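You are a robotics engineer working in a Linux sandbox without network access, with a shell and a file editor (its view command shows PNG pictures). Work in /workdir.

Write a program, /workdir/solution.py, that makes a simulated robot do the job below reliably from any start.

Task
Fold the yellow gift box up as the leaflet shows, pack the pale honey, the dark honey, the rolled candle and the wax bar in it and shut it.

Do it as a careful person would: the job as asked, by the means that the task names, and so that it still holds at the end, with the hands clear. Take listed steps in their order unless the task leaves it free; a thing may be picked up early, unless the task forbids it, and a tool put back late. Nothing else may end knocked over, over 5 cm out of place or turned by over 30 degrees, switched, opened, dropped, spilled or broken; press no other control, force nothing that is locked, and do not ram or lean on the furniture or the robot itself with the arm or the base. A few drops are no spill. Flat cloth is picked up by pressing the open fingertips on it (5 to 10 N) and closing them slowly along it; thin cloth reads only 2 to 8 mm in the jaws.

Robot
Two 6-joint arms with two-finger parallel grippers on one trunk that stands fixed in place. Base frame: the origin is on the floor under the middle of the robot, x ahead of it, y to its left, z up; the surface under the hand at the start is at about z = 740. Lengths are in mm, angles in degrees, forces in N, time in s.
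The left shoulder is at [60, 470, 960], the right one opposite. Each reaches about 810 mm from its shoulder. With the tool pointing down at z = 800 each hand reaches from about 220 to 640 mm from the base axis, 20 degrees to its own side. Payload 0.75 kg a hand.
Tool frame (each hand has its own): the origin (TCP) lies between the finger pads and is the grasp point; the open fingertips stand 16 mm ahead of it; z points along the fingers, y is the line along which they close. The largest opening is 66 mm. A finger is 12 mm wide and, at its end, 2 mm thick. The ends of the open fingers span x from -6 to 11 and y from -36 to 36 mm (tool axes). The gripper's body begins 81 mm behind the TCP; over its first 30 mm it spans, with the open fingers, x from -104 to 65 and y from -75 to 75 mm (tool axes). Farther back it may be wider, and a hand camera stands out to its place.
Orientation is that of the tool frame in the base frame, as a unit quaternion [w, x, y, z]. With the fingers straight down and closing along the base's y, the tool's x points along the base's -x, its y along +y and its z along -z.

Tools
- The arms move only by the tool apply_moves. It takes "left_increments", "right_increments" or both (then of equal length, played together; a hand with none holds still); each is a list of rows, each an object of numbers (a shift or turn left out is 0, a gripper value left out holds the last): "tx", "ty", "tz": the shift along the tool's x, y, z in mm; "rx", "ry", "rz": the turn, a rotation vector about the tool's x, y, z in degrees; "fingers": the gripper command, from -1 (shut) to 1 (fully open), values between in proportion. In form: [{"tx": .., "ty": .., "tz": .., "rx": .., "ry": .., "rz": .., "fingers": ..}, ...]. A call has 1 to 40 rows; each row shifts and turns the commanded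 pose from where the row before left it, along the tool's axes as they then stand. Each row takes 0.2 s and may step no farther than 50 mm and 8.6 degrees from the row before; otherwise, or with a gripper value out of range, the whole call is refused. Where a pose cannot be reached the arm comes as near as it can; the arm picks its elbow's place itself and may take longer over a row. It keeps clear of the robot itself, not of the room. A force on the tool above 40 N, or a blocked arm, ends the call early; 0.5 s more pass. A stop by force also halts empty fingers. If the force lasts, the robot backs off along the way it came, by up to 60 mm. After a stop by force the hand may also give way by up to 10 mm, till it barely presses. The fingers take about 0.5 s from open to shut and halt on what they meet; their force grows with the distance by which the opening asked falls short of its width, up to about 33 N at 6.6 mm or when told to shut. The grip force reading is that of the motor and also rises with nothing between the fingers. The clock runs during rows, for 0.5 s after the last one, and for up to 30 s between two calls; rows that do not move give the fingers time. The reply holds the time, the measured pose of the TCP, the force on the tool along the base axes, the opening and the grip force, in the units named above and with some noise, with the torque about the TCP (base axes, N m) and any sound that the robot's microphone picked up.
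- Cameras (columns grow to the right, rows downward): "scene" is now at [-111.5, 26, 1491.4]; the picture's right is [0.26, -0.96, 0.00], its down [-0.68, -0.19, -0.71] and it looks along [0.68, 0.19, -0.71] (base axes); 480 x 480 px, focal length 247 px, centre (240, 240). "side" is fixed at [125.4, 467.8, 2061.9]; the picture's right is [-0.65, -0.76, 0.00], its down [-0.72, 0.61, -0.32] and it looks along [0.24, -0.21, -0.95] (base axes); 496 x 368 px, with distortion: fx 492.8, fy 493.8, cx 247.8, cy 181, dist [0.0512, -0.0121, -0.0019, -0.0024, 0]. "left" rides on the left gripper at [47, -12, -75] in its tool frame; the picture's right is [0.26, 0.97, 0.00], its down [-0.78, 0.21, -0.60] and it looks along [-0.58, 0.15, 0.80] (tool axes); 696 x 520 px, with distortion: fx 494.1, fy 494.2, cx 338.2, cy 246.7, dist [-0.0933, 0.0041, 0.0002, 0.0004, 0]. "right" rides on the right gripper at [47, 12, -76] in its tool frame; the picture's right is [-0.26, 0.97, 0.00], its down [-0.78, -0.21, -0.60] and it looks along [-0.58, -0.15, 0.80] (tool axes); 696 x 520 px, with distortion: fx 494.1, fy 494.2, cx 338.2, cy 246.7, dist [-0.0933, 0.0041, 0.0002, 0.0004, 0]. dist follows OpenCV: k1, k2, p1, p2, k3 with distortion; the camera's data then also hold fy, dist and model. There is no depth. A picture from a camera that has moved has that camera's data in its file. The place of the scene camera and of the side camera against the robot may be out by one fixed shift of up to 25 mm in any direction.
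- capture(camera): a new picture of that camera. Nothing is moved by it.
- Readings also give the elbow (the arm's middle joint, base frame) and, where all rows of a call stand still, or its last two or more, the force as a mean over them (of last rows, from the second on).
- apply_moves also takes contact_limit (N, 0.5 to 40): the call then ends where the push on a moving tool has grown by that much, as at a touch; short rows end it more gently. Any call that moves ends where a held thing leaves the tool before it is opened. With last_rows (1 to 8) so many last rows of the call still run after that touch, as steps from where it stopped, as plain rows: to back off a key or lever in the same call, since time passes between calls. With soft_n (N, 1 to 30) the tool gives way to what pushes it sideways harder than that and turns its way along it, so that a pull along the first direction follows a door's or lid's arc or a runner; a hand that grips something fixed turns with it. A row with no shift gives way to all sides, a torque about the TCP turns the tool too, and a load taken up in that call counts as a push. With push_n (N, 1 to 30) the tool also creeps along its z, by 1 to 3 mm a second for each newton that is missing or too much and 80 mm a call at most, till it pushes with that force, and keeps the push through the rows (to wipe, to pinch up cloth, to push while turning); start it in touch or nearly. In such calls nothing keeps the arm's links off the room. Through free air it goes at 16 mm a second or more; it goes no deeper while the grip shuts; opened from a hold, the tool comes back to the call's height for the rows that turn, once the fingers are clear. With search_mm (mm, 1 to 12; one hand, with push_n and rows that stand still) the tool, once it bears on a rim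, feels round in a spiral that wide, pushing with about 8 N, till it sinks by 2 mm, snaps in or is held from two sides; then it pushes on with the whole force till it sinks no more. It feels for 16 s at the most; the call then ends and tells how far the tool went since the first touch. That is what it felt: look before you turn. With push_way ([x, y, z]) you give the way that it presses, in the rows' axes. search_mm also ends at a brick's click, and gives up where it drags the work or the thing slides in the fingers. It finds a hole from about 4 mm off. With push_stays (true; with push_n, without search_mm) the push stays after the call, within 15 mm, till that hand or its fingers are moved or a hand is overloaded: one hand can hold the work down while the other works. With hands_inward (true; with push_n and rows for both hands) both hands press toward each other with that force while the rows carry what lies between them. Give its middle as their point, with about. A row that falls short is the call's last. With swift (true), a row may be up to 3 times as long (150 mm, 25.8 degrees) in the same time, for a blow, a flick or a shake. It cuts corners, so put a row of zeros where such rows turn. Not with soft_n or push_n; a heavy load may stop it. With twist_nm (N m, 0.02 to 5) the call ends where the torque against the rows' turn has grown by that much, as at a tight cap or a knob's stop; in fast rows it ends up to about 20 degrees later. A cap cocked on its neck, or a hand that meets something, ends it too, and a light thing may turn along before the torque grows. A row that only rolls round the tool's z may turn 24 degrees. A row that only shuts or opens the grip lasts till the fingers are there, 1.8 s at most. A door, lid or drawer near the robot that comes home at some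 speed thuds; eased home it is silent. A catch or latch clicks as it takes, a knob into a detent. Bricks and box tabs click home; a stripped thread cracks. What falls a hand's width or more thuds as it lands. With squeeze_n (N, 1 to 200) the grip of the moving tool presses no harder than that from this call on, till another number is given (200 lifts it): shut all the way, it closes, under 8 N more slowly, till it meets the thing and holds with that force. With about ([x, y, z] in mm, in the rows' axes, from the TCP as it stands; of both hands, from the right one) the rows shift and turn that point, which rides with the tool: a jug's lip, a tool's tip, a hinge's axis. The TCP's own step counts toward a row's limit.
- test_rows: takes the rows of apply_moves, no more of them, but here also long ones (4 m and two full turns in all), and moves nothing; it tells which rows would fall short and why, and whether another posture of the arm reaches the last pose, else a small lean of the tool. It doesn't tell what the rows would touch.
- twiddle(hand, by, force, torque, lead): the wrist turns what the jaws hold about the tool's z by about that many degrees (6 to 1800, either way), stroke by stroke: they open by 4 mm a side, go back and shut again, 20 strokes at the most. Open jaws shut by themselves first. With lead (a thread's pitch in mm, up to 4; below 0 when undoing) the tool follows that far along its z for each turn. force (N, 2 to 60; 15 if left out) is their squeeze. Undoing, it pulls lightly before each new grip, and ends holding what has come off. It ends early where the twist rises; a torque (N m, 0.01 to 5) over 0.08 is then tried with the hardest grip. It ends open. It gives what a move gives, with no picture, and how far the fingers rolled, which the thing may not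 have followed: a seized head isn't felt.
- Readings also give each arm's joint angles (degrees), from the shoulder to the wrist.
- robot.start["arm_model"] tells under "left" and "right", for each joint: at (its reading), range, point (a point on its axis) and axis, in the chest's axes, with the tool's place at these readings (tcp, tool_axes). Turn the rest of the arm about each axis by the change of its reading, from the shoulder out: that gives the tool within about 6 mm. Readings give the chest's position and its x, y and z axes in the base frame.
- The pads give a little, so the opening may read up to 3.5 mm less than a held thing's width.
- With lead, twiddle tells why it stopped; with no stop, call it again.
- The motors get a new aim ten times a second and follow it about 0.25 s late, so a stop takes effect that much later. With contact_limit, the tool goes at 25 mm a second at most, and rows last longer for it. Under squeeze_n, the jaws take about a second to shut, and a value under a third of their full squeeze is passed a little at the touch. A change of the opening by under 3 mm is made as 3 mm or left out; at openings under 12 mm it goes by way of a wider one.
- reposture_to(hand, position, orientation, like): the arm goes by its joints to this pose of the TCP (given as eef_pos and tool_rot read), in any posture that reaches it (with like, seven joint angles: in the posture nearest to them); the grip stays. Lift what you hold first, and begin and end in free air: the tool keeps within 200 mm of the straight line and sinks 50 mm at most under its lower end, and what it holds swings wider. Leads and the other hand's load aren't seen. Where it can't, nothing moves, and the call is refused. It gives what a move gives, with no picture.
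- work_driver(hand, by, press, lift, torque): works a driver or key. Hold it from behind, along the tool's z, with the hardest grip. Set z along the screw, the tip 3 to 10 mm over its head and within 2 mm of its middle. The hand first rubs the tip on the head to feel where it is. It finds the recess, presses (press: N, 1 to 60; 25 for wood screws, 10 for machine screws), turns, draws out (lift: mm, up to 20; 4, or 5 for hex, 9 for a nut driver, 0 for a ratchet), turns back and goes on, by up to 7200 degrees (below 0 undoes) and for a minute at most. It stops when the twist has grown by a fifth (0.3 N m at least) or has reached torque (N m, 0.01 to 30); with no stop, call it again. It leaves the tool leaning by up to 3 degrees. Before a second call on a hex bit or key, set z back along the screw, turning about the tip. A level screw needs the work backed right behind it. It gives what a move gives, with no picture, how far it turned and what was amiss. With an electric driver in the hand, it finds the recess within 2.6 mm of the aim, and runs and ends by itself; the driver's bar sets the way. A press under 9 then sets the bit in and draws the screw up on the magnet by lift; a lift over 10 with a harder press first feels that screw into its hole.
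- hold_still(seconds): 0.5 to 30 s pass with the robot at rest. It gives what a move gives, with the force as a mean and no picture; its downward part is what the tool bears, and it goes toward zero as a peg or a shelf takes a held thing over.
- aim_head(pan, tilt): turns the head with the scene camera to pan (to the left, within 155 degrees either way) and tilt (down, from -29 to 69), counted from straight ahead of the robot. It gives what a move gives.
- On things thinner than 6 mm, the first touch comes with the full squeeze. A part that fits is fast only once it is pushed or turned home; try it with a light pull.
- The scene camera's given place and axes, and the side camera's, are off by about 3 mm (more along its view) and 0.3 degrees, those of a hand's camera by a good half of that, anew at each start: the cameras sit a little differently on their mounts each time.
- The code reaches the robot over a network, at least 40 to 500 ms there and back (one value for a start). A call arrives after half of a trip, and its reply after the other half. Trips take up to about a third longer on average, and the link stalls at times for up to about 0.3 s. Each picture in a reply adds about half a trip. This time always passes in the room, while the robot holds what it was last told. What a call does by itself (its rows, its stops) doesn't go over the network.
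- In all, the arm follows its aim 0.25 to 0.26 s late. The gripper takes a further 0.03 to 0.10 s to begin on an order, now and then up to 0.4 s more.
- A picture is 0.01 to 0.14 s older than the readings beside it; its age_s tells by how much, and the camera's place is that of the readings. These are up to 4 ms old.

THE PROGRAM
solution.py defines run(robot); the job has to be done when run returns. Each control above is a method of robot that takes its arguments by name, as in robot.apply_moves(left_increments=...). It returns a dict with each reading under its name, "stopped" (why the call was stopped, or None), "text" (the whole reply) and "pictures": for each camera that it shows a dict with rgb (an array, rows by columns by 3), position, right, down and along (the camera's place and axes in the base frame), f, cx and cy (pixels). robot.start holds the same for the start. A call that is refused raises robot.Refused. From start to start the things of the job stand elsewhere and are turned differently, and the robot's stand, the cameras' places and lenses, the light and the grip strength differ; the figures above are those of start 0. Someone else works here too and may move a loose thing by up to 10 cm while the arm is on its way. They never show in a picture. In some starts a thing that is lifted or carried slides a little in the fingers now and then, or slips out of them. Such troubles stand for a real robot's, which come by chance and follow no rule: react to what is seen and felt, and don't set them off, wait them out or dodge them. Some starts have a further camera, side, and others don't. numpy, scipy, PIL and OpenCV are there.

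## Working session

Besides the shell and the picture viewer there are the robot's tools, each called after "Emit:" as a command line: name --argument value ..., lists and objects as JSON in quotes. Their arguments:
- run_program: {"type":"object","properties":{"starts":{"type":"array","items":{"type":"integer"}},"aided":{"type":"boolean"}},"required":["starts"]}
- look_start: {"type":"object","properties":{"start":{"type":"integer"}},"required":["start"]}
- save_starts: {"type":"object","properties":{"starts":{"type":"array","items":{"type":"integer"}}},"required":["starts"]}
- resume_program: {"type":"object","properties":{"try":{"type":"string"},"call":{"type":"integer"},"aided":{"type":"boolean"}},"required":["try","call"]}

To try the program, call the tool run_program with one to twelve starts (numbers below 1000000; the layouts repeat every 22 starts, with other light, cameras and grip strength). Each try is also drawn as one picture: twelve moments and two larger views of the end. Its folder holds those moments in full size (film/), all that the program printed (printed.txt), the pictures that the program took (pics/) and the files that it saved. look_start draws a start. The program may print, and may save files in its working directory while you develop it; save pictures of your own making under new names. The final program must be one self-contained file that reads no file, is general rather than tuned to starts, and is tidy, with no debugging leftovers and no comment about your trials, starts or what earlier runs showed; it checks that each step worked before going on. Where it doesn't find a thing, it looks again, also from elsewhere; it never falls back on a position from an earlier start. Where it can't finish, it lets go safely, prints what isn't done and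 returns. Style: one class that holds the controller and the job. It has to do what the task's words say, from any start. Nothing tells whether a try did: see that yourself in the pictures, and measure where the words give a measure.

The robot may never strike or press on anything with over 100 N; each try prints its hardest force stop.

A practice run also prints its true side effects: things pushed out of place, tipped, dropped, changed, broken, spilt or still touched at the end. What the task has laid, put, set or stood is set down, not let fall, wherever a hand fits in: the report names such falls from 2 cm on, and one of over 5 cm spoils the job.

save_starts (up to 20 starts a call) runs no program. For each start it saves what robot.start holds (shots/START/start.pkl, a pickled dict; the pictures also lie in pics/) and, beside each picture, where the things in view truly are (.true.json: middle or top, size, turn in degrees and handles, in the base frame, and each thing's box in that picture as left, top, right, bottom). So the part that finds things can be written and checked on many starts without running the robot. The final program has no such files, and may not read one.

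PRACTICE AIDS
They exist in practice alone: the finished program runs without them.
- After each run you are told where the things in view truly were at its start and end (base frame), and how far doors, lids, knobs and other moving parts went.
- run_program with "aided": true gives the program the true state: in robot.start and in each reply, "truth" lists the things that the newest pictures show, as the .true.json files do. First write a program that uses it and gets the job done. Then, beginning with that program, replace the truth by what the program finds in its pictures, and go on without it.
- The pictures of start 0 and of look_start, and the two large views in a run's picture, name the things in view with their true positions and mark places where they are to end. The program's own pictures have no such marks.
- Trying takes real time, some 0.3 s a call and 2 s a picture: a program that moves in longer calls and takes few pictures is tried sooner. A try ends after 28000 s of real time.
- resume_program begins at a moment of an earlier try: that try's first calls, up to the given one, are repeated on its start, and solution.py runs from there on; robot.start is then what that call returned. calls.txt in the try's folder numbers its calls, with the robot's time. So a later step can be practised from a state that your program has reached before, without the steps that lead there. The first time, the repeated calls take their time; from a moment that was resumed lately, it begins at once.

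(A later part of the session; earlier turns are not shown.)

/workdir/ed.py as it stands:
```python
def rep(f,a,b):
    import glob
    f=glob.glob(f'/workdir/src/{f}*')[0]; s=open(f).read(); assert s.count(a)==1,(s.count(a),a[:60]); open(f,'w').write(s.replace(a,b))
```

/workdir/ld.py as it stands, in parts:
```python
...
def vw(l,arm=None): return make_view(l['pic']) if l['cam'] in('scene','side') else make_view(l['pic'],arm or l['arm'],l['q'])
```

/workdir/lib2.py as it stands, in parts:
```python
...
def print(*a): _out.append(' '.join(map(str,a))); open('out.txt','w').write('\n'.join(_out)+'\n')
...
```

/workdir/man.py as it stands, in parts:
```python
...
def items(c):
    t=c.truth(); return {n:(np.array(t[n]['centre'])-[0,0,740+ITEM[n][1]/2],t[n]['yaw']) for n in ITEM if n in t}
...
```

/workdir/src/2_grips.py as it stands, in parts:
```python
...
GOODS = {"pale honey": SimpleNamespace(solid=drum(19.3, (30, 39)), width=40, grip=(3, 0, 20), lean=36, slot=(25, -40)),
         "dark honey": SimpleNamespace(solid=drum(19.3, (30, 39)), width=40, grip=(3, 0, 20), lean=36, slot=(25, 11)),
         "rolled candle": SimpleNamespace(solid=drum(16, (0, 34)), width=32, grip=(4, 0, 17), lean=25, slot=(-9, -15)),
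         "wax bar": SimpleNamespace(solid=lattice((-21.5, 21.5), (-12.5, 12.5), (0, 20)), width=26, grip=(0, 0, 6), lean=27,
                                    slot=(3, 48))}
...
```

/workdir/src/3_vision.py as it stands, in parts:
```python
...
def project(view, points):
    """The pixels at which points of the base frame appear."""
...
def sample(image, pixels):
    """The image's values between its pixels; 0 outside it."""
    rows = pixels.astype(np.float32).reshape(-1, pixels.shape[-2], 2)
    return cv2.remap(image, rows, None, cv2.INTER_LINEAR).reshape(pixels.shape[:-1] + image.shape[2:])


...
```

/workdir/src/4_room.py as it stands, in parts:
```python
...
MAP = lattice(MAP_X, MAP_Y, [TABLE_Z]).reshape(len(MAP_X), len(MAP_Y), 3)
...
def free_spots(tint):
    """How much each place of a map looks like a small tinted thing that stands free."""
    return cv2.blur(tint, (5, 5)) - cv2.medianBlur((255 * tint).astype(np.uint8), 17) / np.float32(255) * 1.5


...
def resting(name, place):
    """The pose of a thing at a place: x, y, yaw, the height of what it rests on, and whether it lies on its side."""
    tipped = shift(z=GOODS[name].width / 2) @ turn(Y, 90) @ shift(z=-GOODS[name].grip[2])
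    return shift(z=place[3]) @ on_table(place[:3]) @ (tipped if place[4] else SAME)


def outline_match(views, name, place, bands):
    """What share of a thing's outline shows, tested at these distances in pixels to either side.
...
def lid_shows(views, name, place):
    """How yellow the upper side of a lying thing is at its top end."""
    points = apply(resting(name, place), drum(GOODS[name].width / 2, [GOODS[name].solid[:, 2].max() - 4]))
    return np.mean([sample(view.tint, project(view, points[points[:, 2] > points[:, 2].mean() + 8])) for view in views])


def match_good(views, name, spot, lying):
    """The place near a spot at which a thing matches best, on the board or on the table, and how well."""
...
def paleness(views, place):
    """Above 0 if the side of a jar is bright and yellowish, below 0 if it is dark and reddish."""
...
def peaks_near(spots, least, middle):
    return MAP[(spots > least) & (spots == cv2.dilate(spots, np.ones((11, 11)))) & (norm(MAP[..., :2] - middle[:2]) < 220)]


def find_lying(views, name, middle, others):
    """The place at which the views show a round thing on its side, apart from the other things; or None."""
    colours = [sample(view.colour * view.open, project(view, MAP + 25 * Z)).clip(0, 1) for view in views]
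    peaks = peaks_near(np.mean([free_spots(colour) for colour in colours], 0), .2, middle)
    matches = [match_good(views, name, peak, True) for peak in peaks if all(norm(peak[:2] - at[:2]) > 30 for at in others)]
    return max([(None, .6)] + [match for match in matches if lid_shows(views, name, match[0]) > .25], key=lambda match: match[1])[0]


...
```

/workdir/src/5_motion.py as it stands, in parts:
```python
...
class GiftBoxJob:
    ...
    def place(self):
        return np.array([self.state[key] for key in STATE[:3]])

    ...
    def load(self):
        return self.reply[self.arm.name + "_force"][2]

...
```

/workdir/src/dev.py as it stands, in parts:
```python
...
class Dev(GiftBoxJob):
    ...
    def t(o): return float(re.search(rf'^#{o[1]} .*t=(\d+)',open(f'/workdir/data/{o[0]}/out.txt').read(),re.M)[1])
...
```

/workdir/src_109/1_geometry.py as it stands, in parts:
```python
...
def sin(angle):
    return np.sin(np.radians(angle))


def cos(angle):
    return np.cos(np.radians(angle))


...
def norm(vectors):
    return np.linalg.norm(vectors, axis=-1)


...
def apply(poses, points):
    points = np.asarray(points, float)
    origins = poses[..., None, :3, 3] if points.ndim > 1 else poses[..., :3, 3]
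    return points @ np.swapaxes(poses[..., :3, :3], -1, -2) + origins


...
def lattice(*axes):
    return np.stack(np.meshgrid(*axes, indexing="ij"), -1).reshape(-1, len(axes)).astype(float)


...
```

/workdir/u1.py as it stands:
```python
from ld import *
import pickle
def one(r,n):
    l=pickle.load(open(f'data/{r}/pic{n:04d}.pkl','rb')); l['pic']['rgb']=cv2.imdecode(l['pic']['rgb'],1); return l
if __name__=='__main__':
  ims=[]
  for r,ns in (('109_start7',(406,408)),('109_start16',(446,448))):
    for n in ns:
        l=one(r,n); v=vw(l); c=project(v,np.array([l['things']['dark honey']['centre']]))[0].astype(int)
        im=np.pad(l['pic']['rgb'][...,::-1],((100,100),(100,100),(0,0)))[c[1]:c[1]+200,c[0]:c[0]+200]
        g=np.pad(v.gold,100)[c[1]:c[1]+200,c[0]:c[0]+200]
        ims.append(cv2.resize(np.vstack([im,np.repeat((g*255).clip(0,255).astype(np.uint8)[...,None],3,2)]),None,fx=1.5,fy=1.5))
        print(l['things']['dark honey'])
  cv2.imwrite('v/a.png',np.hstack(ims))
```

Emit:
run_program --starts '[0,4,10,17]' --aided true

```text
start 0: the program ran to its end; ended at 263 s after 111 calls; force stops 0; side effects: pale honey was let fall 3 cm into its place; picture: runs/111_start0/film.png
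truly, at the start (base frame, mm): yellow gift box middle [401.0, 294.0, 741.0], turned -104.0 degrees; pale honey middle [479.0, -148.0, 767.0], turned 146.0 degrees; yellow gift box inside top [405.0, 293.0, 743.0], turned -104.0 degrees; dark honey middle [413.0, -103.0, 767.0], turned 146.0 degrees; rolled candle middle [536.0, -65.0, 765.0], turned 146.0 degrees; wax bar middle [469.0, -20.0, 758.0], turned -124.0 degrees; yellow gift box right outer wall middle [370.0, 173.0, 741.0], turned to -0.0 degrees (shut 90.0, open 0.0); yellow gift box right front ear middle [288.0, 204.0, 741.0], turned to -0.0 degrees (shut 90.0, open 0.0); honey gift fittings board middle [474.0, -84.0, 744.0], turned 146.0 degrees; yellow gift box right wall top middle [361.0, 139.0, 741.0], turned to 0.0 degrees (shut 90.0, open 0.0); yellow gift box front wall middle [316.0, 316.0, 741.0], turned to 0.0 degrees (shut 90.0, open 0.0); yellow gift box right back ear middle [456.0, 161.0, 741.0], turned to 0.0 degrees (shut 90.0, open 0.0); yellow gift box right inner wall middle [353.0, 106.0, 741.0], turned to 0.0 degrees (shut 90.0, open 0.0); yellow gift box back wall middle [486.0, 272.0, 741.0], turned to -0.0 degrees (shut 90.0, open 0.0); yellow gift box left front ear middle [345.0, 427.0, 741.0], turned to -0.0 degrees (shut 90.0, open 0.0); yellow gift box left outer wall middle [432.0, 415.0, 741.0], turned to -0.0 degrees (shut 90.0, open 0.0)
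truly, at the end (base frame, mm): yellow gift box middle [414.0, 280.0, 742.0], turned -88.0 degrees; pale honey middle [308.0, -11.0, 760.0], turned 149.0 degrees; yellow gift box inside top [418.0, 280.0, 743.0], turned -88.0 degrees; dark honey middle [413.0, -103.0, 767.0], turned 146.0 degrees; rolled candle middle [536.0, -65.0, 765.0], turned 146.0 degrees; wax bar middle [469.0, -20.0, 758.0], turned -124.0 degrees; yellow gift box right wall top middle [419.0, 120.0, 742.0], turned to -0.0 degrees (shut 90.0, open 0.0); yellow gift box right outer wall middle [418.0, 155.0, 742.0], turned to 0.0 degrees (shut 90.0, open 0.0); yellow gift box right front ear middle [331.0, 162.0, 742.0], turned to 0.0 degrees (shut 90.0, open 0.0); yellow gift box right inner wall middle [421.0, 86.0, 742.0], turned to -0.0 degrees (shut 90.0, open 0.0); yellow gift box right back ear middle [504.0, 168.0, 742.0], turned to 0.0 degrees (shut 90.0, open 0.0); yellow gift box front wall middle [326.0, 277.0, 742.0], turned to 0.0 degrees (shut 90.0, open 0.0); yellow gift box back wall middle [502.0, 283.0, 742.0], turned to -0.0 degrees (shut 90.0, open 0.0); yellow gift box right lid wing middle [592.0, 181.0, 742.0], turned to 0.0 degrees (shut 90.0, open 0.0); honey gift fittings board middle [474.0, -84.0, 744.0], turned 146.0 degrees; yellow gift box lid middle [588.0, 286.0, 742.0], turned to 0.0 degrees (shut 90.0, open 0.0)
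truly, parts that move: yellow gift box right outer wall turns from 90 (shut) to 0 (open) degrees: -0 at the start, -0 to -0 on the way, 0 at the end; yellow gift box right front ear turns from 90 (shut) to 0 (open) degrees: -0 at the start, -0 to -0 on the way, 0 at the end; yellow gift box right wall top turns from 90 (shut) to 0 (open) degrees: 0 at the start, 0 to 0 on the way, -0 at the end; yellow gift box front wall turns from 90 (shut) to 0 (open) degrees: 0 at the start, 0 to 0 on the way, 0 at the end; yellow gift box right back ear turns from 90 (shut) to 0 (open) degrees: 0 at the start, 0 to 0 on the way, 0 at the end; yellow gift box right inner wall turns from 90 (shut) to 0 (open) degrees: 0 at the start, 0 to 0 on the way, -0 at the end; yellow gift box back wall turns from 90 (shut) to 0 (open) degrees: -0 at the start, -0 to -0 on the way, -0 at the end; yellow gift box left front ear turns from 90 (shut) to 0 (open) degrees: -0 at the start, -0 to -0 on the way, 0 at the end
packing
packing
packing

start 4: the program ran to its end; ended at 252 s after 110 calls; force stops 0; side effects: pale honey was let fall 3 cm into its place; picture: runs/111_start4/film.png
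truly, at the start (base frame, mm): yellow gift box middle [367.0, 288.0, 741.0], turned -77.0 degrees; pale honey middle [381.0, -34.0, 767.0], turned -16.0 degrees; yellow gift box inside top [371.0, 289.0, 743.0], turned -77.0 degrees; dark honey middle [457.0, -57.0, 767.0], turned -16.0 degrees; rolled candle middle [352.0, -130.0, 765.0], turned -16.0 degrees; wax bar middle [429.0, -152.0, 758.0], turned 74.0 degrees; honey gift fittings board middle [405.0, -93.0, 744.0], turned -16.0 degrees; yellow gift box right front ear middle [309.0, 156.0, 741.0], turned to -0.0 degrees (shut 90.0, open 0.0); yellow gift box right inner wall middle [411.0, 99.0, 741.0], turned to 0.0 degrees (shut 90.0, open 0.0); yellow gift box right outer wall middle [395.0, 166.0, 741.0], turned to -0.0 degrees (shut 90.0, open 0.0); yellow gift box right wall top middle [403.0, 133.0, 741.0], turned to 0.0 degrees (shut 90.0, open 0.0); yellow gift box front wall middle [281.0, 268.0, 741.0], turned to 0.0 degrees (shut 90.0, open 0.0); yellow gift box right back ear middle [477.0, 196.0, 741.0], turned to 0.0 degrees (shut 90.0, open 0.0); yellow gift box back wall middle [453.0, 308.0, 741.0], turned to -0.0 degrees (shut 90.0, open 0.0); yellow gift box left front ear middle [256.0, 380.0, 741.0], turned to -0.0 degrees (shut 90.0, open 0.0); yellow gift box left outer wall middle [338.0, 410.0, 741.0], turned to -0.0 degrees (shut 90.0, open 0.0)
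truly, at the end (base frame, mm): yellow gift box middle [412.0, 280.0, 742.0], turned -82.0 degrees; pale honey middle [408.0, 30.0, 760.0], turned 87.0 degrees; yellow gift box inside top [416.0, 281.0, 743.0], turned -82.0 degrees; dark honey middle [457.0, -57.0, 767.0], turned -16.0 degrees; rolled candle middle [352.0, -130.0, 765.0], turned -16.0 degrees; wax bar middle [429.0, -152.0, 758.0], turned 74.0 degrees; yellow gift box right outer wall middle [431.0, 157.0, 742.0], turned to 0.0 degrees (shut 90.0, open 0.0); yellow gift box right back ear middle [515.0, 179.0, 742.0], turned to 0.0 degrees (shut 90.0, open 0.0); yellow gift box right wall top middle [436.0, 122.0, 742.0], turned to -0.0 degrees (shut 90.0, open 0.0); yellow gift box right inner wall middle [441.0, 88.0, 742.0], turned to -0.0 degrees (shut 90.0, open 0.0); yellow gift box back wall middle [499.0, 293.0, 742.0], turned to -0.0 degrees (shut 90.0, open 0.0); yellow gift box right front ear middle [343.0, 154.0, 742.0], turned to 0.0 degrees (shut 90.0, open 0.0); yellow gift box right lid wing middle [601.0, 202.0, 742.0], turned to 0.0 degrees (shut 90.0, open 0.0); yellow gift box front wall middle [325.0, 267.0, 742.0], turned to 0.0 degrees (shut 90.0, open 0.0); yellow gift box lid middle [585.0, 306.0, 742.0], turned to 0.0 degrees (shut 90.0, open 0.0); yellow gift box left back ear middle [481.0, 407.0, 742.0], turned to 0.0 degrees (shut 90.0, open 0.0)
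truly, parts that move: yellow gift box right front ear turns from 90 (shut) to 0 (open) degrees: -0 at the start, -0 to -0 on the way, 0 at the end; yellow gift box right inner wall turns from 90 (shut) to 0 (open) degrees: 0 at the start, 0 to 0 on the way, -0 at the end; yellow gift box right outer wall turns from 90 (shut) to 0 (open) degrees: -0 at the start, -0 to -0 on the way, 0 at the end; yellow gift box right wall top turns from 90 (shut) to 0 (open) degrees: 0 at the start, 0 to 0 on the way, -0 at the end; yellow gift box front wall turns from 90 (shut) to 0 (open) degrees: 0 at the start, 0 to 0 on the way, 0 at the end; yellow gift box right back ear turns from 90 (shut) to 0 (open) degrees: 0 at the start, 0 to 0 on the way, 0 at the end; yellow gift box back wall turns from 90 (shut) to 0 (open) degrees: -0 at the start, -0 to -0 on the way, -0 at the end; yellow gift box left front ear turns from 90 (shut) to 0 (open) degrees: -0 at the start, -0 to -0 on the way, 0 at the end
packing
packing
packing

start 10: the program ran to its end; ended at 293 s after 122 calls; force stops 0; side effects: pale honey was let fall 4 cm into its place; picture: runs/111_start10/film.png
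truly, at the start (base frame, mm): yellow gift box middle [414.0, 263.0, 741.0], turned -83.0 degrees; pale honey middle [378.0, -225.0, 767.0], turned 167.0 degrees; yellow gift box inside top [418.0, 264.0, 743.0], turned -83.0 degrees; dark honey middle [300.0, -207.0, 767.0], turned 167.0 degrees; rolled candle middle [401.0, -128.0, 765.0], turned 167.0 degrees; wax bar middle [323.0, -110.0, 758.0], turned -103.0 degrees; honey gift fittings board middle [350.0, -168.0, 744.0], turned 167.0 degrees; yellow gift box right front ear middle [342.0, 138.0, 741.0], turned to -0.0 degrees (shut 90.0, open 0.0); yellow gift box right outer wall middle [429.0, 139.0, 741.0], turned to -0.0 degrees (shut 90.0, open 0.0); yellow gift box front wall middle [327.0, 252.0, 741.0], turned to 0.0 degrees (shut 90.0, open 0.0); yellow gift box right wall top middle [434.0, 105.0, 741.0], turned to 0.0 degrees (shut 90.0, open 0.0); yellow gift box right inner wall middle [438.0, 71.0, 741.0], turned to 0.0 degrees (shut 90.0, open 0.0); yellow gift box right back ear middle [514.0, 160.0, 741.0], turned to 0.0 degrees (shut 90.0, open 0.0); yellow gift box back wall middle [501.0, 274.0, 741.0], turned to -0.0 degrees (shut 90.0, open 0.0); yellow gift box left front ear middle [313.0, 366.0, 741.0], turned to -0.0 degrees (shut 90.0, open 0.0); yellow gift box left outer wall middle [398.0, 387.0, 741.0], turned to -0.0 degrees (shut 90.0, open 0.0)
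truly, at the end (base frame, mm): yellow gift box middle [424.0, 266.0, 742.0], turned -82.0 degrees; pale honey middle [312.0, -9.0, 759.0], turned -118.0 degrees; yellow gift box inside top [428.0, 266.0, 743.0], turned -82.0 degrees; dark honey middle [300.0, -207.0, 767.0], turned 167.0 degrees; rolled candle middle [401.0, -128.0, 765.0], turned 167.0 degrees; wax bar middle [353.0, -116.0, 758.0], turned -101.0 degrees; yellow gift box right front ear middle [354.0, 139.0, 742.0], turned to 0.0 degrees (shut 90.0, open 0.0); yellow gift box front wall middle [337.0, 253.0, 742.0], turned to -0.0 degrees (shut 90.0, open 0.0); yellow gift box right outer wall middle [442.0, 142.0, 742.0], turned to 0.0 degrees (shut 90.0, open 0.0); yellow gift box right wall top middle [447.0, 107.0, 742.0], turned to 0.0 degrees (shut 90.0, open 0.0); yellow gift box right inner wall middle [452.0, 74.0, 742.0], turned to 0.0 degrees (shut 90.0, open 0.0); honey gift fittings board middle [350.0, -168.0, 744.0], turned 167.0 degrees; yellow gift box right back ear middle [526.0, 164.0, 742.0], turned to 0.0 degrees (shut 90.0, open 0.0); yellow gift box left front ear middle [321.0, 367.0, 742.0], turned to 0.0 degrees (shut 90.0, open 0.0); yellow gift box back wall middle [511.0, 278.0, 742.0], turned to -0.0 degrees (shut 90.0, open 0.0)
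truly, parts that move: yellow gift box right front ear turns from 90 (shut) to 0 (open) degrees: -0 at the start, -0 to -0 on the way, 0 at the end; yellow gift box right outer wall turns from 90 (shut) to 0 (open) degrees: -0 at the start, -0 to -0 on the way, 0 at the end; yellow gift box front wall turns from 90 (shut) to 0 (open) degrees: 0 at the start, 0 to 0 on the way, -0 at the end; yellow gift box right wall top turns from 90 (shut) to 0 (open) degrees: 0 at the start, 0 to 0 on the way, 0 at the end; yellow gift box right inner wall turns from 90 (shut) to 0 (open) degrees: 0 at the start, 0 to 0 on the way, 0 at the end; yellow gift box right back ear turns from 90 (shut) to 0 (open) degrees: 0 at the start, 0 to 0 on the way, 0 at the end; yellow gift box back wall turns from 90 (shut) to 0 (open) degrees: -0 at the start, -0 to -0 on the way, -0 at the end; yellow gift box left front ear turns from 90 (shut) to 0 (open) degrees: -0 at the start, -0 to -0 on the way, 0 at the end
packing
packing
packing

start 17: the program ran to its end; ended at 501 s after 226 calls; force stops 0; side effects: none; picture: runs/111_start17/film.png
truly, at the start (base frame, mm): yellow gift box middle [380.0, 300.0, 741.0], turned -84.0 degrees; pale honey middle [529.0, 19.0, 767.0], turned -34.0 degrees; yellow gift box inside top [384.0, 300.0, 743.0], turned -84.0 degrees; dark honey middle [596.0, -26.0, 767.0], turned -34.0 degrees; rolled candle middle [474.0, -65.0, 765.0], turned -34.0 degrees; wax bar middle [540.0, -109.0, 758.0], turned 56.0 degrees; yellow gift box right front ear middle [306.0, 176.0, 741.0], turned to -0.0 degrees (shut 90.0, open 0.0); yellow gift box right outer wall middle [393.0, 176.0, 741.0], turned to -0.0 degrees (shut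 90.0, open 0.0); yellow gift box front wall middle [293.0, 291.0, 741.0], turned to 0.0 degrees (shut 90.0, open 0.0); yellow gift box right wall top middle [397.0, 141.0, 741.0], turned to 0.0 degrees (shut 90.0, open 0.0); yellow gift box right inner wall middle [401.0, 107.0, 741.0], turned to 0.0 degrees (shut 90.0, open 0.0); yellow gift box right back ear middle [478.0, 195.0, 741.0], turned to 0.0 degrees (shut 90.0, open 0.0); yellow gift box back wall middle [468.0, 309.0, 741.0], turned to -0.0 degrees (shut 90.0, open 0.0); yellow gift box left front ear middle [282.0, 405.0, 741.0], turned to -0.0 degrees (shut 90.0, open 0.0); yellow gift box left outer wall middle [367.0, 424.0, 741.0], turned to -0.0 degrees (shut 90.0, open 0.0); yellow gift box right lid wing middle [565.0, 214.0, 741.0], turned to 0.0 degrees (shut 90.0, open 0.0)
truly, at the end (base frame, mm): yellow gift box middle [411.0, 282.0, 741.0], turned -81.0 degrees; pale honey middle [443.0, 242.0, 762.0], turned -159.0 degrees; yellow gift box inside top [415.0, 283.0, 743.0], turned -81.0 degrees; dark honey middle [456.0, 302.0, 763.0], turned 98.0 degrees; rolled candle middle [414.0, 271.0, 759.0], turned 102.0 degrees; wax bar middle [403.0, 329.0, 753.0], turned -171.0 degrees; yellow gift box left front ear middle [307.0, 382.0, 742.0], turned to 0.0 degrees (shut 90.0, open 0.0); yellow gift box front wall middle [325.0, 268.0, 742.0], turned to 0.1 degrees (shut 90.0, open 0.0); yellow gift box left outer wall middle [391.0, 406.0, 742.0], turned to 0.0 degrees (shut 90.0, open 0.0); yellow gift box left wall top middle [386.0, 440.0, 742.0], turned to -0.0 degrees (shut 90.0, open 0.0); yellow gift box left inner wall middle [380.0, 474.0, 742.0], turned to -0.0 degrees (shut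 90.0, open 0.0); yellow gift box right front ear middle [344.0, 155.0, 742.0], turned to 0.0 degrees (shut 90.0, open 0.0); yellow gift box left back ear middle [478.0, 410.0, 742.0], turned to 0.0 degrees (shut 90.0, open 0.0); yellow gift box back wall middle [498.0, 296.0, 741.0], turned to -0.0 degrees (shut 90.0, open 0.0); yellow gift box right outer wall middle [431.0, 159.0, 742.0], turned to 0.1 degrees (shut 90.0, open 0.0); yellow gift box right wall top middle [437.0, 124.0, 742.0], turned to -0.0 degrees (shut 90.0, open 0.0)
truly, parts that move: yellow gift box right front ear turns from 90 (shut) to 0 (open) degrees: -0 at the start, -0 to -0 on the way, 0 at the end; yellow gift box right outer wall turns from 90 (shut) to 0 (open) degrees: -0 at the start, -0 to 0.1 on the way, 0.1 at the end; yellow gift box front wall turns from 90 (shut) to 0 (open) degrees: 0 at the start, 0 to 0.1 on the way, 0.1 at the end; yellow gift box right wall top turns from 90 (shut) to 0 (open) degrees: 0 at the start, 0 to 0 on the way, -0 at the end; yellow gift box right inner wall turns from 90 (shut) to 0 (open) degrees: 0 at the start, -0.1 to 0 on the way, -0.1 at the end; yellow gift box right back ear turns from 90 (shut) to 0 (open) degrees: 0 at the start, 0 to 0 on the way, 0 at the end; yellow gift box back wall turns from 90 (shut) to 0 (open) degrees: -0 at the start, -0 to -0 on the way, -0 at the end; yellow gift box left front ear turns from 90 (shut) to 0 (open) degrees: -0 at the start, -0 to -0 on the way, 0 at the end
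packing
packing
packing
packing
```

```bash
cd /workdir; ./keep 111; ./sm 111 "FAIL|HALT|GOODS|STILL" 110
```

```text
== 111_start0: # 47 step20 pack['pale honey']
GOODS right pale [ 474.8 -147.5 15. 8. 0. ] d[-4.2 0.5] dark [ 408.5 -103.2 11. 8. 0. ] d[-4.5 -0.2] roll [530
GOODS right pale [ 475.2 -148.5 14. 8. 0. ] d[-3.8 -0.5]
STILL pale honey True 0.88
FAIL pack ('pale honey',) the fingers missed the pale honey
GOODS right pale [496. -88. 21. 8. 0.] d[-4. 0.]
STILL pale honey True 0.72
FAIL pack ('pale honey',) test drop
GOODS left pale [295.3 -25.1 21. 8. 0. ] d[-12.7 -14.1]
FAIL pack ('pale honey',) not seen: pale honey
GOODS left pale [295.3 -25.1 21. 8. 0. ] d[-12.7 -14.1]
FAIL pack ('pale honey',) not seen: pale honey
HALT not seen: pale honey
== 111_start10: # 47 step20 pack['pale honey']
GOODS right pale [ 377. -221.2 -10.5 8. 0. ] d[-1. 3.8] dark [ 300. -203.5 4. 8. 0. ] d[0. 3.5] roll [ 399.8 -
GOODS right pale [ 377.5 -221.8 3. 8. 0. ] d[-0.5 3.2]
STILL pale honey True 0.89
FAIL pack ('pale honey',) test drop
GOODS left pale [314. -4. 20. 8. 0.] d[2. 5.]
STILL pale honey False 0.38
GOODS left pale [314. -4. 20. 8. 0.] d[2. 5.]
FAIL pack ('pale honey',) not seen: pale honey
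GOODS left pale [314. -4. 20. 8. 0.] d[2. 5.]
FAIL pack ('pale honey',) not seen: pale honey
GOODS left pale [ 301.5 -205.5 11.5 8. 0. ] d[ -10.5 -196.5]
FAIL pack ('pale honey',) the left hand can't get at the pale honey
HALT the left hand can't get at the pale honey
== 111_start17: # 226 END
GOODS right pale [539. 16.5 38.5 0. 0. ] d[10. -2.5] dark [606.2 -28.8 19.5 0. 0. ] d[10.2 -2.8] roll [482.2 -
GOODS left pale [535.5 15. 17. 8. 0. ] d[ 6.5 -4. ]
STILL pale honey True 0.88
FAIL pack ('pale honey',) test drop
GOODS left pale [415.2 19.2 189. 0. 1. ] d[ 6.2 -1.8]
STILL pale honey True 0.51
GOODS right dark [607.2 -27.8 16.5 0. 0. ] d[11.2 -1.8]
STILL dark honey True 0.83
FAIL pack ('dark honey',) test drop
GOODS left dark [365.2 0.2 21. 0. 1. ] d[ 7.2 -2.8]
STILL dark honey True 0.57
GOODS right roll [481.5 -68. 31.5 0. 0. ] d[ 7.5 -3. ]
STILL rolled candle True 0.84
FAIL pack ('rolled candle',) test drop
GOODS left roll [367.5 0.8 19.5 0. 1. ] d[ 5.5 -3.2]
STILL rolled candle True 0.97
GOODS right wax [ 548. -113.2 55.5 0. 0. ] d[ 8. -4.2]
STILL wax bar True 0.91
GOODS left wax [359.8 -3.5 99.5 0. 0. ] d[ 5.8 -2.5]
STILL wax bar True 0.78
FAIL pack ('wax bar',) test drop
GOODS left wax [428.5 18.8 7.5 0. 0. ] d[ 6.5 -3.2]
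STILL wax bar True 0.90
== 111_start4: # 46 step20 pack['pale honey']
GOODS right pale [385.2 -33.5 -7. 0. 0. ] d[4.2 0.5] dark [459.2 -59.2 -27. 8. 0. ] d[ 2.2 -2.2] roll [ 355. -
GOODS left pale [385.2 -35.8 26.5 8. 0. ] d[ 4.2 -1.8]
STILL pale honey True 0.87
FAIL pack ('pale honey',) test drop
GOODS left pale [432.3 19.1 26.5 8. 0. ] d[ 24.3 -10.9]
FAIL pack ('pale honey',) not seen: pale honey
GOODS left pale [432.3 19.1 26.5 8. 0. ] d[ 24.3 -10.9]
FAIL pack ('pale honey',) not seen: pale honey
GOODS left pale [432.3 19.1 26.5 8. 0. ] d[ 24.3 -10.9]
FAIL pack ('pale honey',) not seen: pale honey
HALT not seen: pale honey
```

```bash
cd /workdir; cat > u2.py <<'E'
from u1 import *
ims=[]
for r in ('111_start0','111_start4','111_start10','111_start17'):
    L=[l for l in load('data/'+r) if 'look_at_goods' in l['stack'] and l['things']['pale honey']['tilt']>5]
    for k,(a,b) in enumerate(list(zip(L[::2],L[1::2]))[:3]):
        vs=[vw(a),vw(b)]; t=b['things']['pale honey']; c=np.array(t['centre'])
        colours = [sample(view.colour * view.open, project(view, MAP + 25 * Z)).clip(0, 1) for view in vs]
        sp=np.mean([free_spots(colour) for colour in colours], 0)
        pk=peaks_near(sp,.05,c); p=pk[norm(pk-c).argmin()]
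        m=match_good(vs,'pale honey',p,True); print(r,c,t['yaw'],t['tilt'],p[:2],'%.2f'%sp[int(p[0]/5),int((p[1]+700)/5)],m[0],'%.2f %.2f'%(m[1],lid_shows(vs,'dark honey',m[0])),'up %.2f'%match_good(vs,'pale honey',p,False)[1])
        if k==0:
          col=[]
          for l,v in zip((a,b),vs):
            q=project(v,c[None])[0].astype(int).clip(0,[695,519])
            im=l['pic']['rgb'][...,::-1].copy(); 
            for s in project(v,apply(resting('pale honey',m[0]),GOODS['pale honey'].solid)): cv2.circle(im,s.astype(int).tolist(),1,(255,0,0),-1)
            col.append(np.pad(im,((100,100),(100,100),(0,0)))[q[1]:q[1]+200,q[0]:q[0]+200])
          ims.append(cv2.resize(np.vstack(col),None,fx=1.5,fy=1.5))
cv2.imwrite('v/a.png',np.hstack(ims))
E
python3 u2.py
```

```text
111_start0 [308. -11. 760.] 149.0 90 [315.   0.] 0.23 [315.   14.8 251.    0.    1. ] 0.22 0.35 up 0.22
111_start0 [308. -11. 760.] 149.0 90 [315.   0.] 0.17 [318.   13.2 233.5   0.    1. ] 0.28 0.39 up 0.44
111_start0 [308. -11. 760.] 149.0 90 [315.   0.] 0.27 [319.2  14.  232.5   0.    1. ] 0.23 0.40 up 0.30
111_start4 [408.  30. 760.] 87.0 90 [400.  40.] 0.25 [412.8  31.5 175.    8.    1. ] 0.47 0.42 up 0.13
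111_start4 [408.  30. 760.] 87.0 90 [400.  40.] 0.22 [412.8  66.   91.5   0.    1. ] 0.33 0.57 up 0.20
111_start4 [408.  30. 760.] 87.0 90 [395.  30.] 0.28 [382.5  29.    4.    0.    1. ] 0.27 0.44 up 0.21
111_start10 [312.  -9. 759.] -118.0 180 [295. -10.] 0.09 [311.2  -5.8 173.5   0.    1. ] 0.24 0.19 up 0.22
111_start10 [312.  -9. 759.] -118.0 180 [405.  55.] 0.31 [413.   64.5 291.    0.    1. ] 0.41 0.49 up 0.45
111_start10 [312.  -9. 759.] -118.0 180 [295. -10.] 0.08 [308.   -5.5  91.5   0.    1. ] 0.31 0.16 up 0.54
111_start17 [409.  21. 760.] 100.0 90 [400.  25.] 0.28 [415.2  19.2 189.    0.    1. ] 0.68 0.47 up 0.23
```

View /workdir/v/a.png

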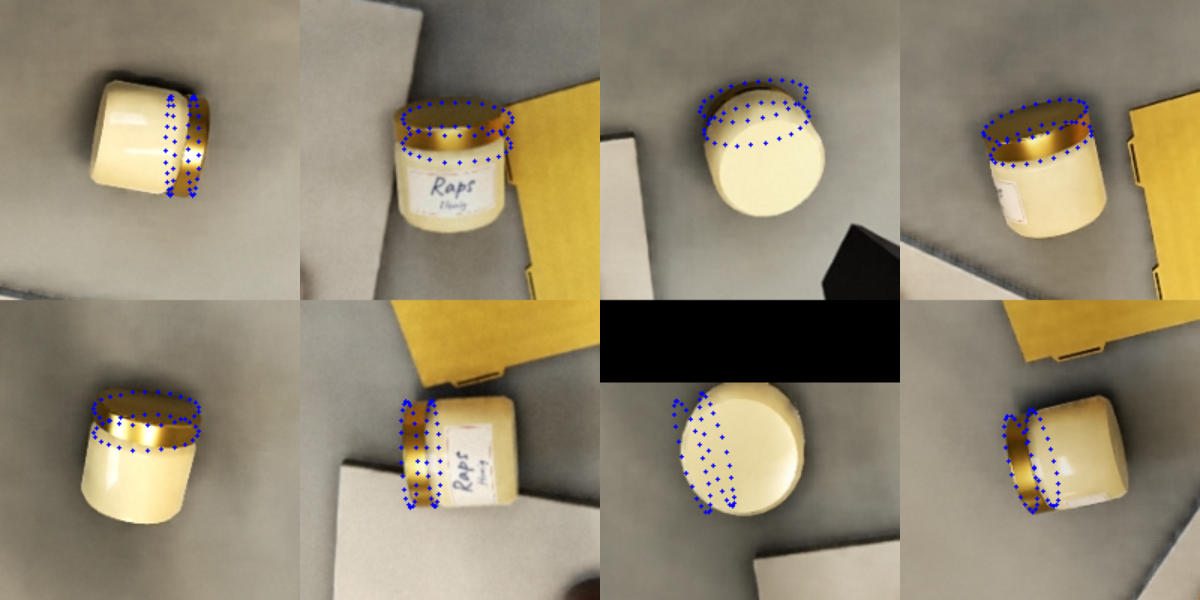

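```bash
cd /workdir; python3 - <<'E'
from ed import rep
rep(3,'(rgb[..., 0] - rgb[..., 2]) / (rgb.max(2) + 30)','(rgb[..., 0] - rgb[..., 2]) / 130')
E
python3 u2.py; cat > u3.py <<'E'
from u1 import *
P={}
for r in sorted(glob.glob('data/109_*')+glob.glob('data/111_*')):
    L=[]
    for f in sorted(glob.glob(r+'/pic*.pkl')):
        l=pickle.load(open(f,'rb'))
        if 'look_at_goods' in l['stack']: l['pic']['rgb']=cv2.imdecode(l['pic']['rgb'],1); L.append(l)
        elif 'take' in l['stack']:
            for k,p in l['room'].goods.items():
                if len(p)>4 and p[4]: l['pic']['rgb']=cv2.imdecode(l['pic']['rgb'],1); v=vw(l); print('still',k,max(outline_match([v],k,q,(4,8,14)) for q in p+lattice((-4,0,4),(-4,0,4),[0],(-2,2),[0])))
    for i,(a,b) in enumerate(list(zip(L[::2],L[1::2]))):
        T=b['things']
        if T['dark honey']['tilt']>5 and i%2:
            vs=[vw(a),vw(b)]; c=np.array(T['dark honey']['centre']); p=find_lying(vs,'dark honey',c,[np.array(T[k]['centre']) for k in GOODS if k!='dark honey']); print(r,c,p,p is not None and round(match_good(vs,'dark honey',p,True)[1],2))
        if i>2: continue
        vs=[vw(a),vw(b)]
        for k in ('pale honey','dark honey'):
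            if T[k]['tilt']<5 and T[k]['centre'][1]<150:
                m=match_good(vs,k,np.array(T[k]['centre']),False)
                if m[1]>.53: P.setdefault(k,[]).append(paleness(vs,m[0]))
for k in P: print(k,(np.sort(P[k])*100).astype(int))
E
python3 u3.py
```

```text
111_start0 [308. -11. 760.] 149.0 90 [315.  -5.] 0.32 [303.5 -10.2  59.5   0.    1. ] 0.84 0.38 up 0.19
111_start0 [308. -11. 760.] 149.0 90 [315.   0.] 0.22 [315.5  12.5 244.5   0.    1. ] 0.33 0.30 up 0.44
111_start0 [308. -11. 760.] 149.0 90 [315.   0.] 0.31 [302.5 -11.5 151.    8.    1. ] 0.47 0.21 up 0.30
111_start4 [408.  30. 760.] 87.0 90 [405.  60.] 0.34 [417.   80.8 279.5   0.    1. ] 0.27 0.54 up 0.16
111_start4 [408.  30. 760.] 87.0 90 [405.  55.] 0.31 [413.5  65.8  91.    0.    1. ] 0.43 0.57 up 0.21
111_start4 [408.  30. 760.] 87.0 90 [400.  40.] 0.33 [415.8  66.8  82.5   0.    1. ] 0.35 0.55 up 0.19
111_start10 [312.  -9. 759.] -118.0 180 [305. -10.] 0.24 [310.5  -5.  261.5   0.    1. ] 0.37 0.19 up 0.22
111_start10 [312.  -9. 759.] -118.0 180 [315.   5.] 0.10 [310.8  -6.5 248.    0.    1. ] 0.40 0.17 up 0.32
111_start10 [312.  -9. 759.] -118.0 180 [300. -10.] 0.13 [312.   -5.2 102.5   0.    1. ] 0.42 0.17 up 0.54
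111_start17 [409.  21. 760.] 100.0 90 [405.  25.] 0.39 [415.   18.5 188.    0.    1. ] 0.81 0.46 up 0.23
data/109_start16 [277.   4. 760.] [278.    3.2 179.    0.    1. ] 0.73
data/109_start16 [277.   4. 760.] None False
data/109_start16 [277.   4. 760.] [277.2   2.8 176.5   0.    1. ] 0.66
data/109_start7 [491. -31. 760.] [499.8 -31.8  46.    0.    1. ] 0.66
data/109_start7 [491. -31. 760.] None False
data/109_start7 [491. -31. 760.] None False
data/109_start7 [491. -31. 760.] [496.8 -28.8  46.5   8.    1. ] 0.67
still pale honey 0.5572582
still dark honey 0.5072769
still rolled candle 0.9756763
data/111_start17 [456. 303. 763.] None False
data/111_start17 [456. 303. 763.] None False
data/111_start17 [456. 303. 763.] None False
pale honey [ 5  9 12 15 21 24 35 36 39 40 42 43 44 45 47 48 50 53 54 54 55 56 56 62 64 65 65 65 65 66 67 69 70 73 74]
dark honey [-47 -42 -42 -41 -38 -34 -33 -32 -29 -28 -28 -27 -24 -22 -22 -19 -19 -19 -16 -15 -14 -14 -14 -13 -13 -10  -9  -7  -6  -5  -3  -1  -1   0   8]
```

```bash
cd /workdir; python3 - <<'E'
from ed import rep
rep(3,'(rgb[..., 0] - rgb[..., 2]) / 130','(rgb[..., 0] - rgb[..., 2]) / np.minimum(rgb.max(2) + 30, 140)')
rep(4,'''        place = np.r_[spot[:2], yaw, height, lying]
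''','''        place = np.r_[spot[:2] - 10 * lying * np.array([cos(yaw), sin(yaw)]), yaw, height, lying]
''')
E
sed -i 's/if k==0:/if k==1:/' u2.py; python3 u2.py; sed -i 's/if i>2: continue/continue/' u3.py; python3 u3.py
```

```text
111_start0 [308. -11. 760.] 149.0 90 [315.   0.] 0.31 [303.8 -10.2  60.    0.    1. ] 0.80 0.38 up 0.22
111_start0 [308. -11. 760.] 149.0 90 [315.   0.] 0.22 [303.2 -10.6  62.5   0.    1. ] 0.73 0.39 up 0.44
111_start0 [308. -11. 760.] 149.0 90 [315.   0.] 0.33 [303.5 -10.5  62.    0.    1. ] 0.79 0.40 up 0.30
111_start4 [408.  30. 760.] 87.0 90 [405.  40.] 0.30 [412.1  29.2 178.    0.    1. ] 0.73 0.46 up 0.13
111_start4 [408.  30. 760.] 87.0 90 [405.  55.] 0.31 [413.5  65.8  91.    0.    1. ] 0.43 0.57 up 0.21
111_start4 [408.  30. 760.] 87.0 90 [400.  40.] 0.31 [412.8  29.2 179.    0.    1. ] 0.65 0.43 up 0.19
111_start10 [312.  -9. 759.] -118.0 180 [305. -10.] 0.23 [310.6  -5.9 181.5   0.    1. ] 0.35 0.20 up 0.22
111_start10 [312.  -9. 759.] -118.0 180 [315.   5.] 0.09 [309.8  -5.2  75.    0.    1. ] 0.38 0.20 up 0.32
111_start10 [312.  -9. 759.] -118.0 180 [295. -10.] 0.14 [307.8  -5.3  93.    0.    1. ] 0.43 0.16 up 0.54
111_start17 [409.  21. 760.] 100.0 90 [405.  25.] 0.38 [414.8  18.4 188.    0.    1. ] 0.79 0.46 up 0.23
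data/109_start16 [277.   4. 760.] [277.8   3.2 179.    0.    1. ] 0.85
data/109_start16 [277.   4. 760.] [277.8   2.9 179.5   0.    1. ] 0.73
data/109_start16 [277.   4. 760.] [277.2   2.7 177.5   0.    1. ] 0.79
data/109_start7 [491. -31. 760.] [499.5 -31.5  46.    0.    1. ] 0.71
data/109_start7 [491. -31. 760.] [499.9 -31.1  48.5   0.    1. ] 0.73
data/109_start7 [491. -31. 760.] [499.9 -31.3  46.    0.    1. ] 0.77
data/109_start7 [491. -31. 760.] [500.  -31.8  46.    0.    1. ] 0.73
still pale honey 0.5562666
still dark honey 0.5738204
still rolled candle 0.9743663
data/111_start17 [456. 303. 763.] None False
data/111_start17 [456. 303. 763.] None False
data/111_start17 [456. 303. 763.] None False
```

View /workdir/v/a.png

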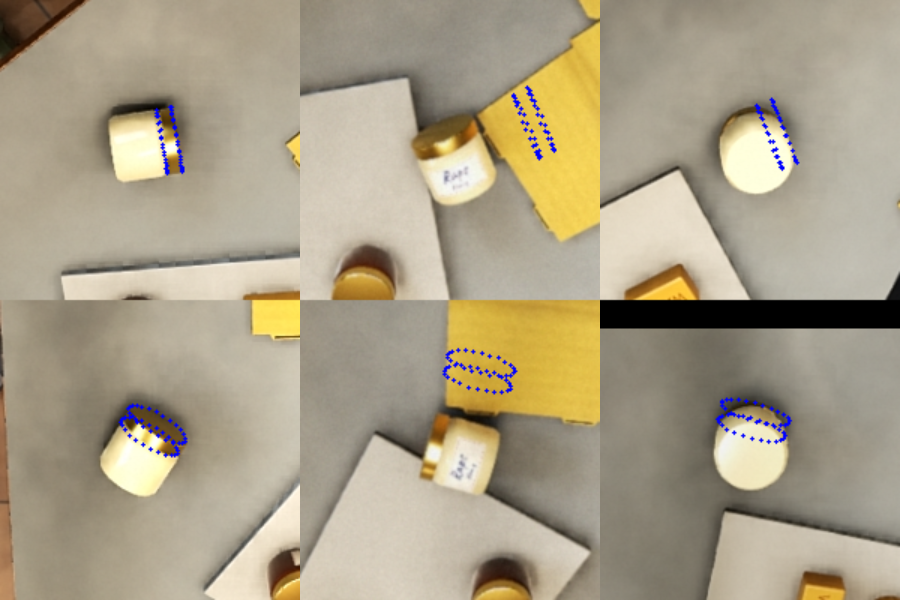

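```bash
cd /workdir; python3 - <<'E'
from ed import rep
rep(4,'for spot in nearby) > .45','for spot in nearby) > (.35 if place[4] else .45)')
rep(4,'green / 255 - 1)','green / 255 - 1.07)')
E
./mk < dryjob.txt; python3 dry.py "[2,9]"; ./mk < full.txt; rm -rf src_112; cp -r src src_112; df -h . | tail -1
```

```text
2 ok 397 1037 DRY 330,385,4 m30| 405,385,-14 m28| 425,385,-8 m30| 450,415,-8 m27| 460,390,28 m30| Rr Rw 380,255,18 m30| 440,255,30 m30| (19, 30, [204, 268, 840], ['g', 'fold_tuck', 'go']) 
; 9 ok 431 1128 DRY 415,195,42 m30| 480,230,6 420,325,-22 m29| 440,325,-12 m30| 430,335,-20 m28| 430,270,10 m30| Rp Rd Rr Rw 385,255,12 m30| 445,275,26 m30| (29, 5, [213, 156, 852], ['fold_ear', 'approach', 'go']) 
; /dev/vda        252G   23G   59G  28% /
```

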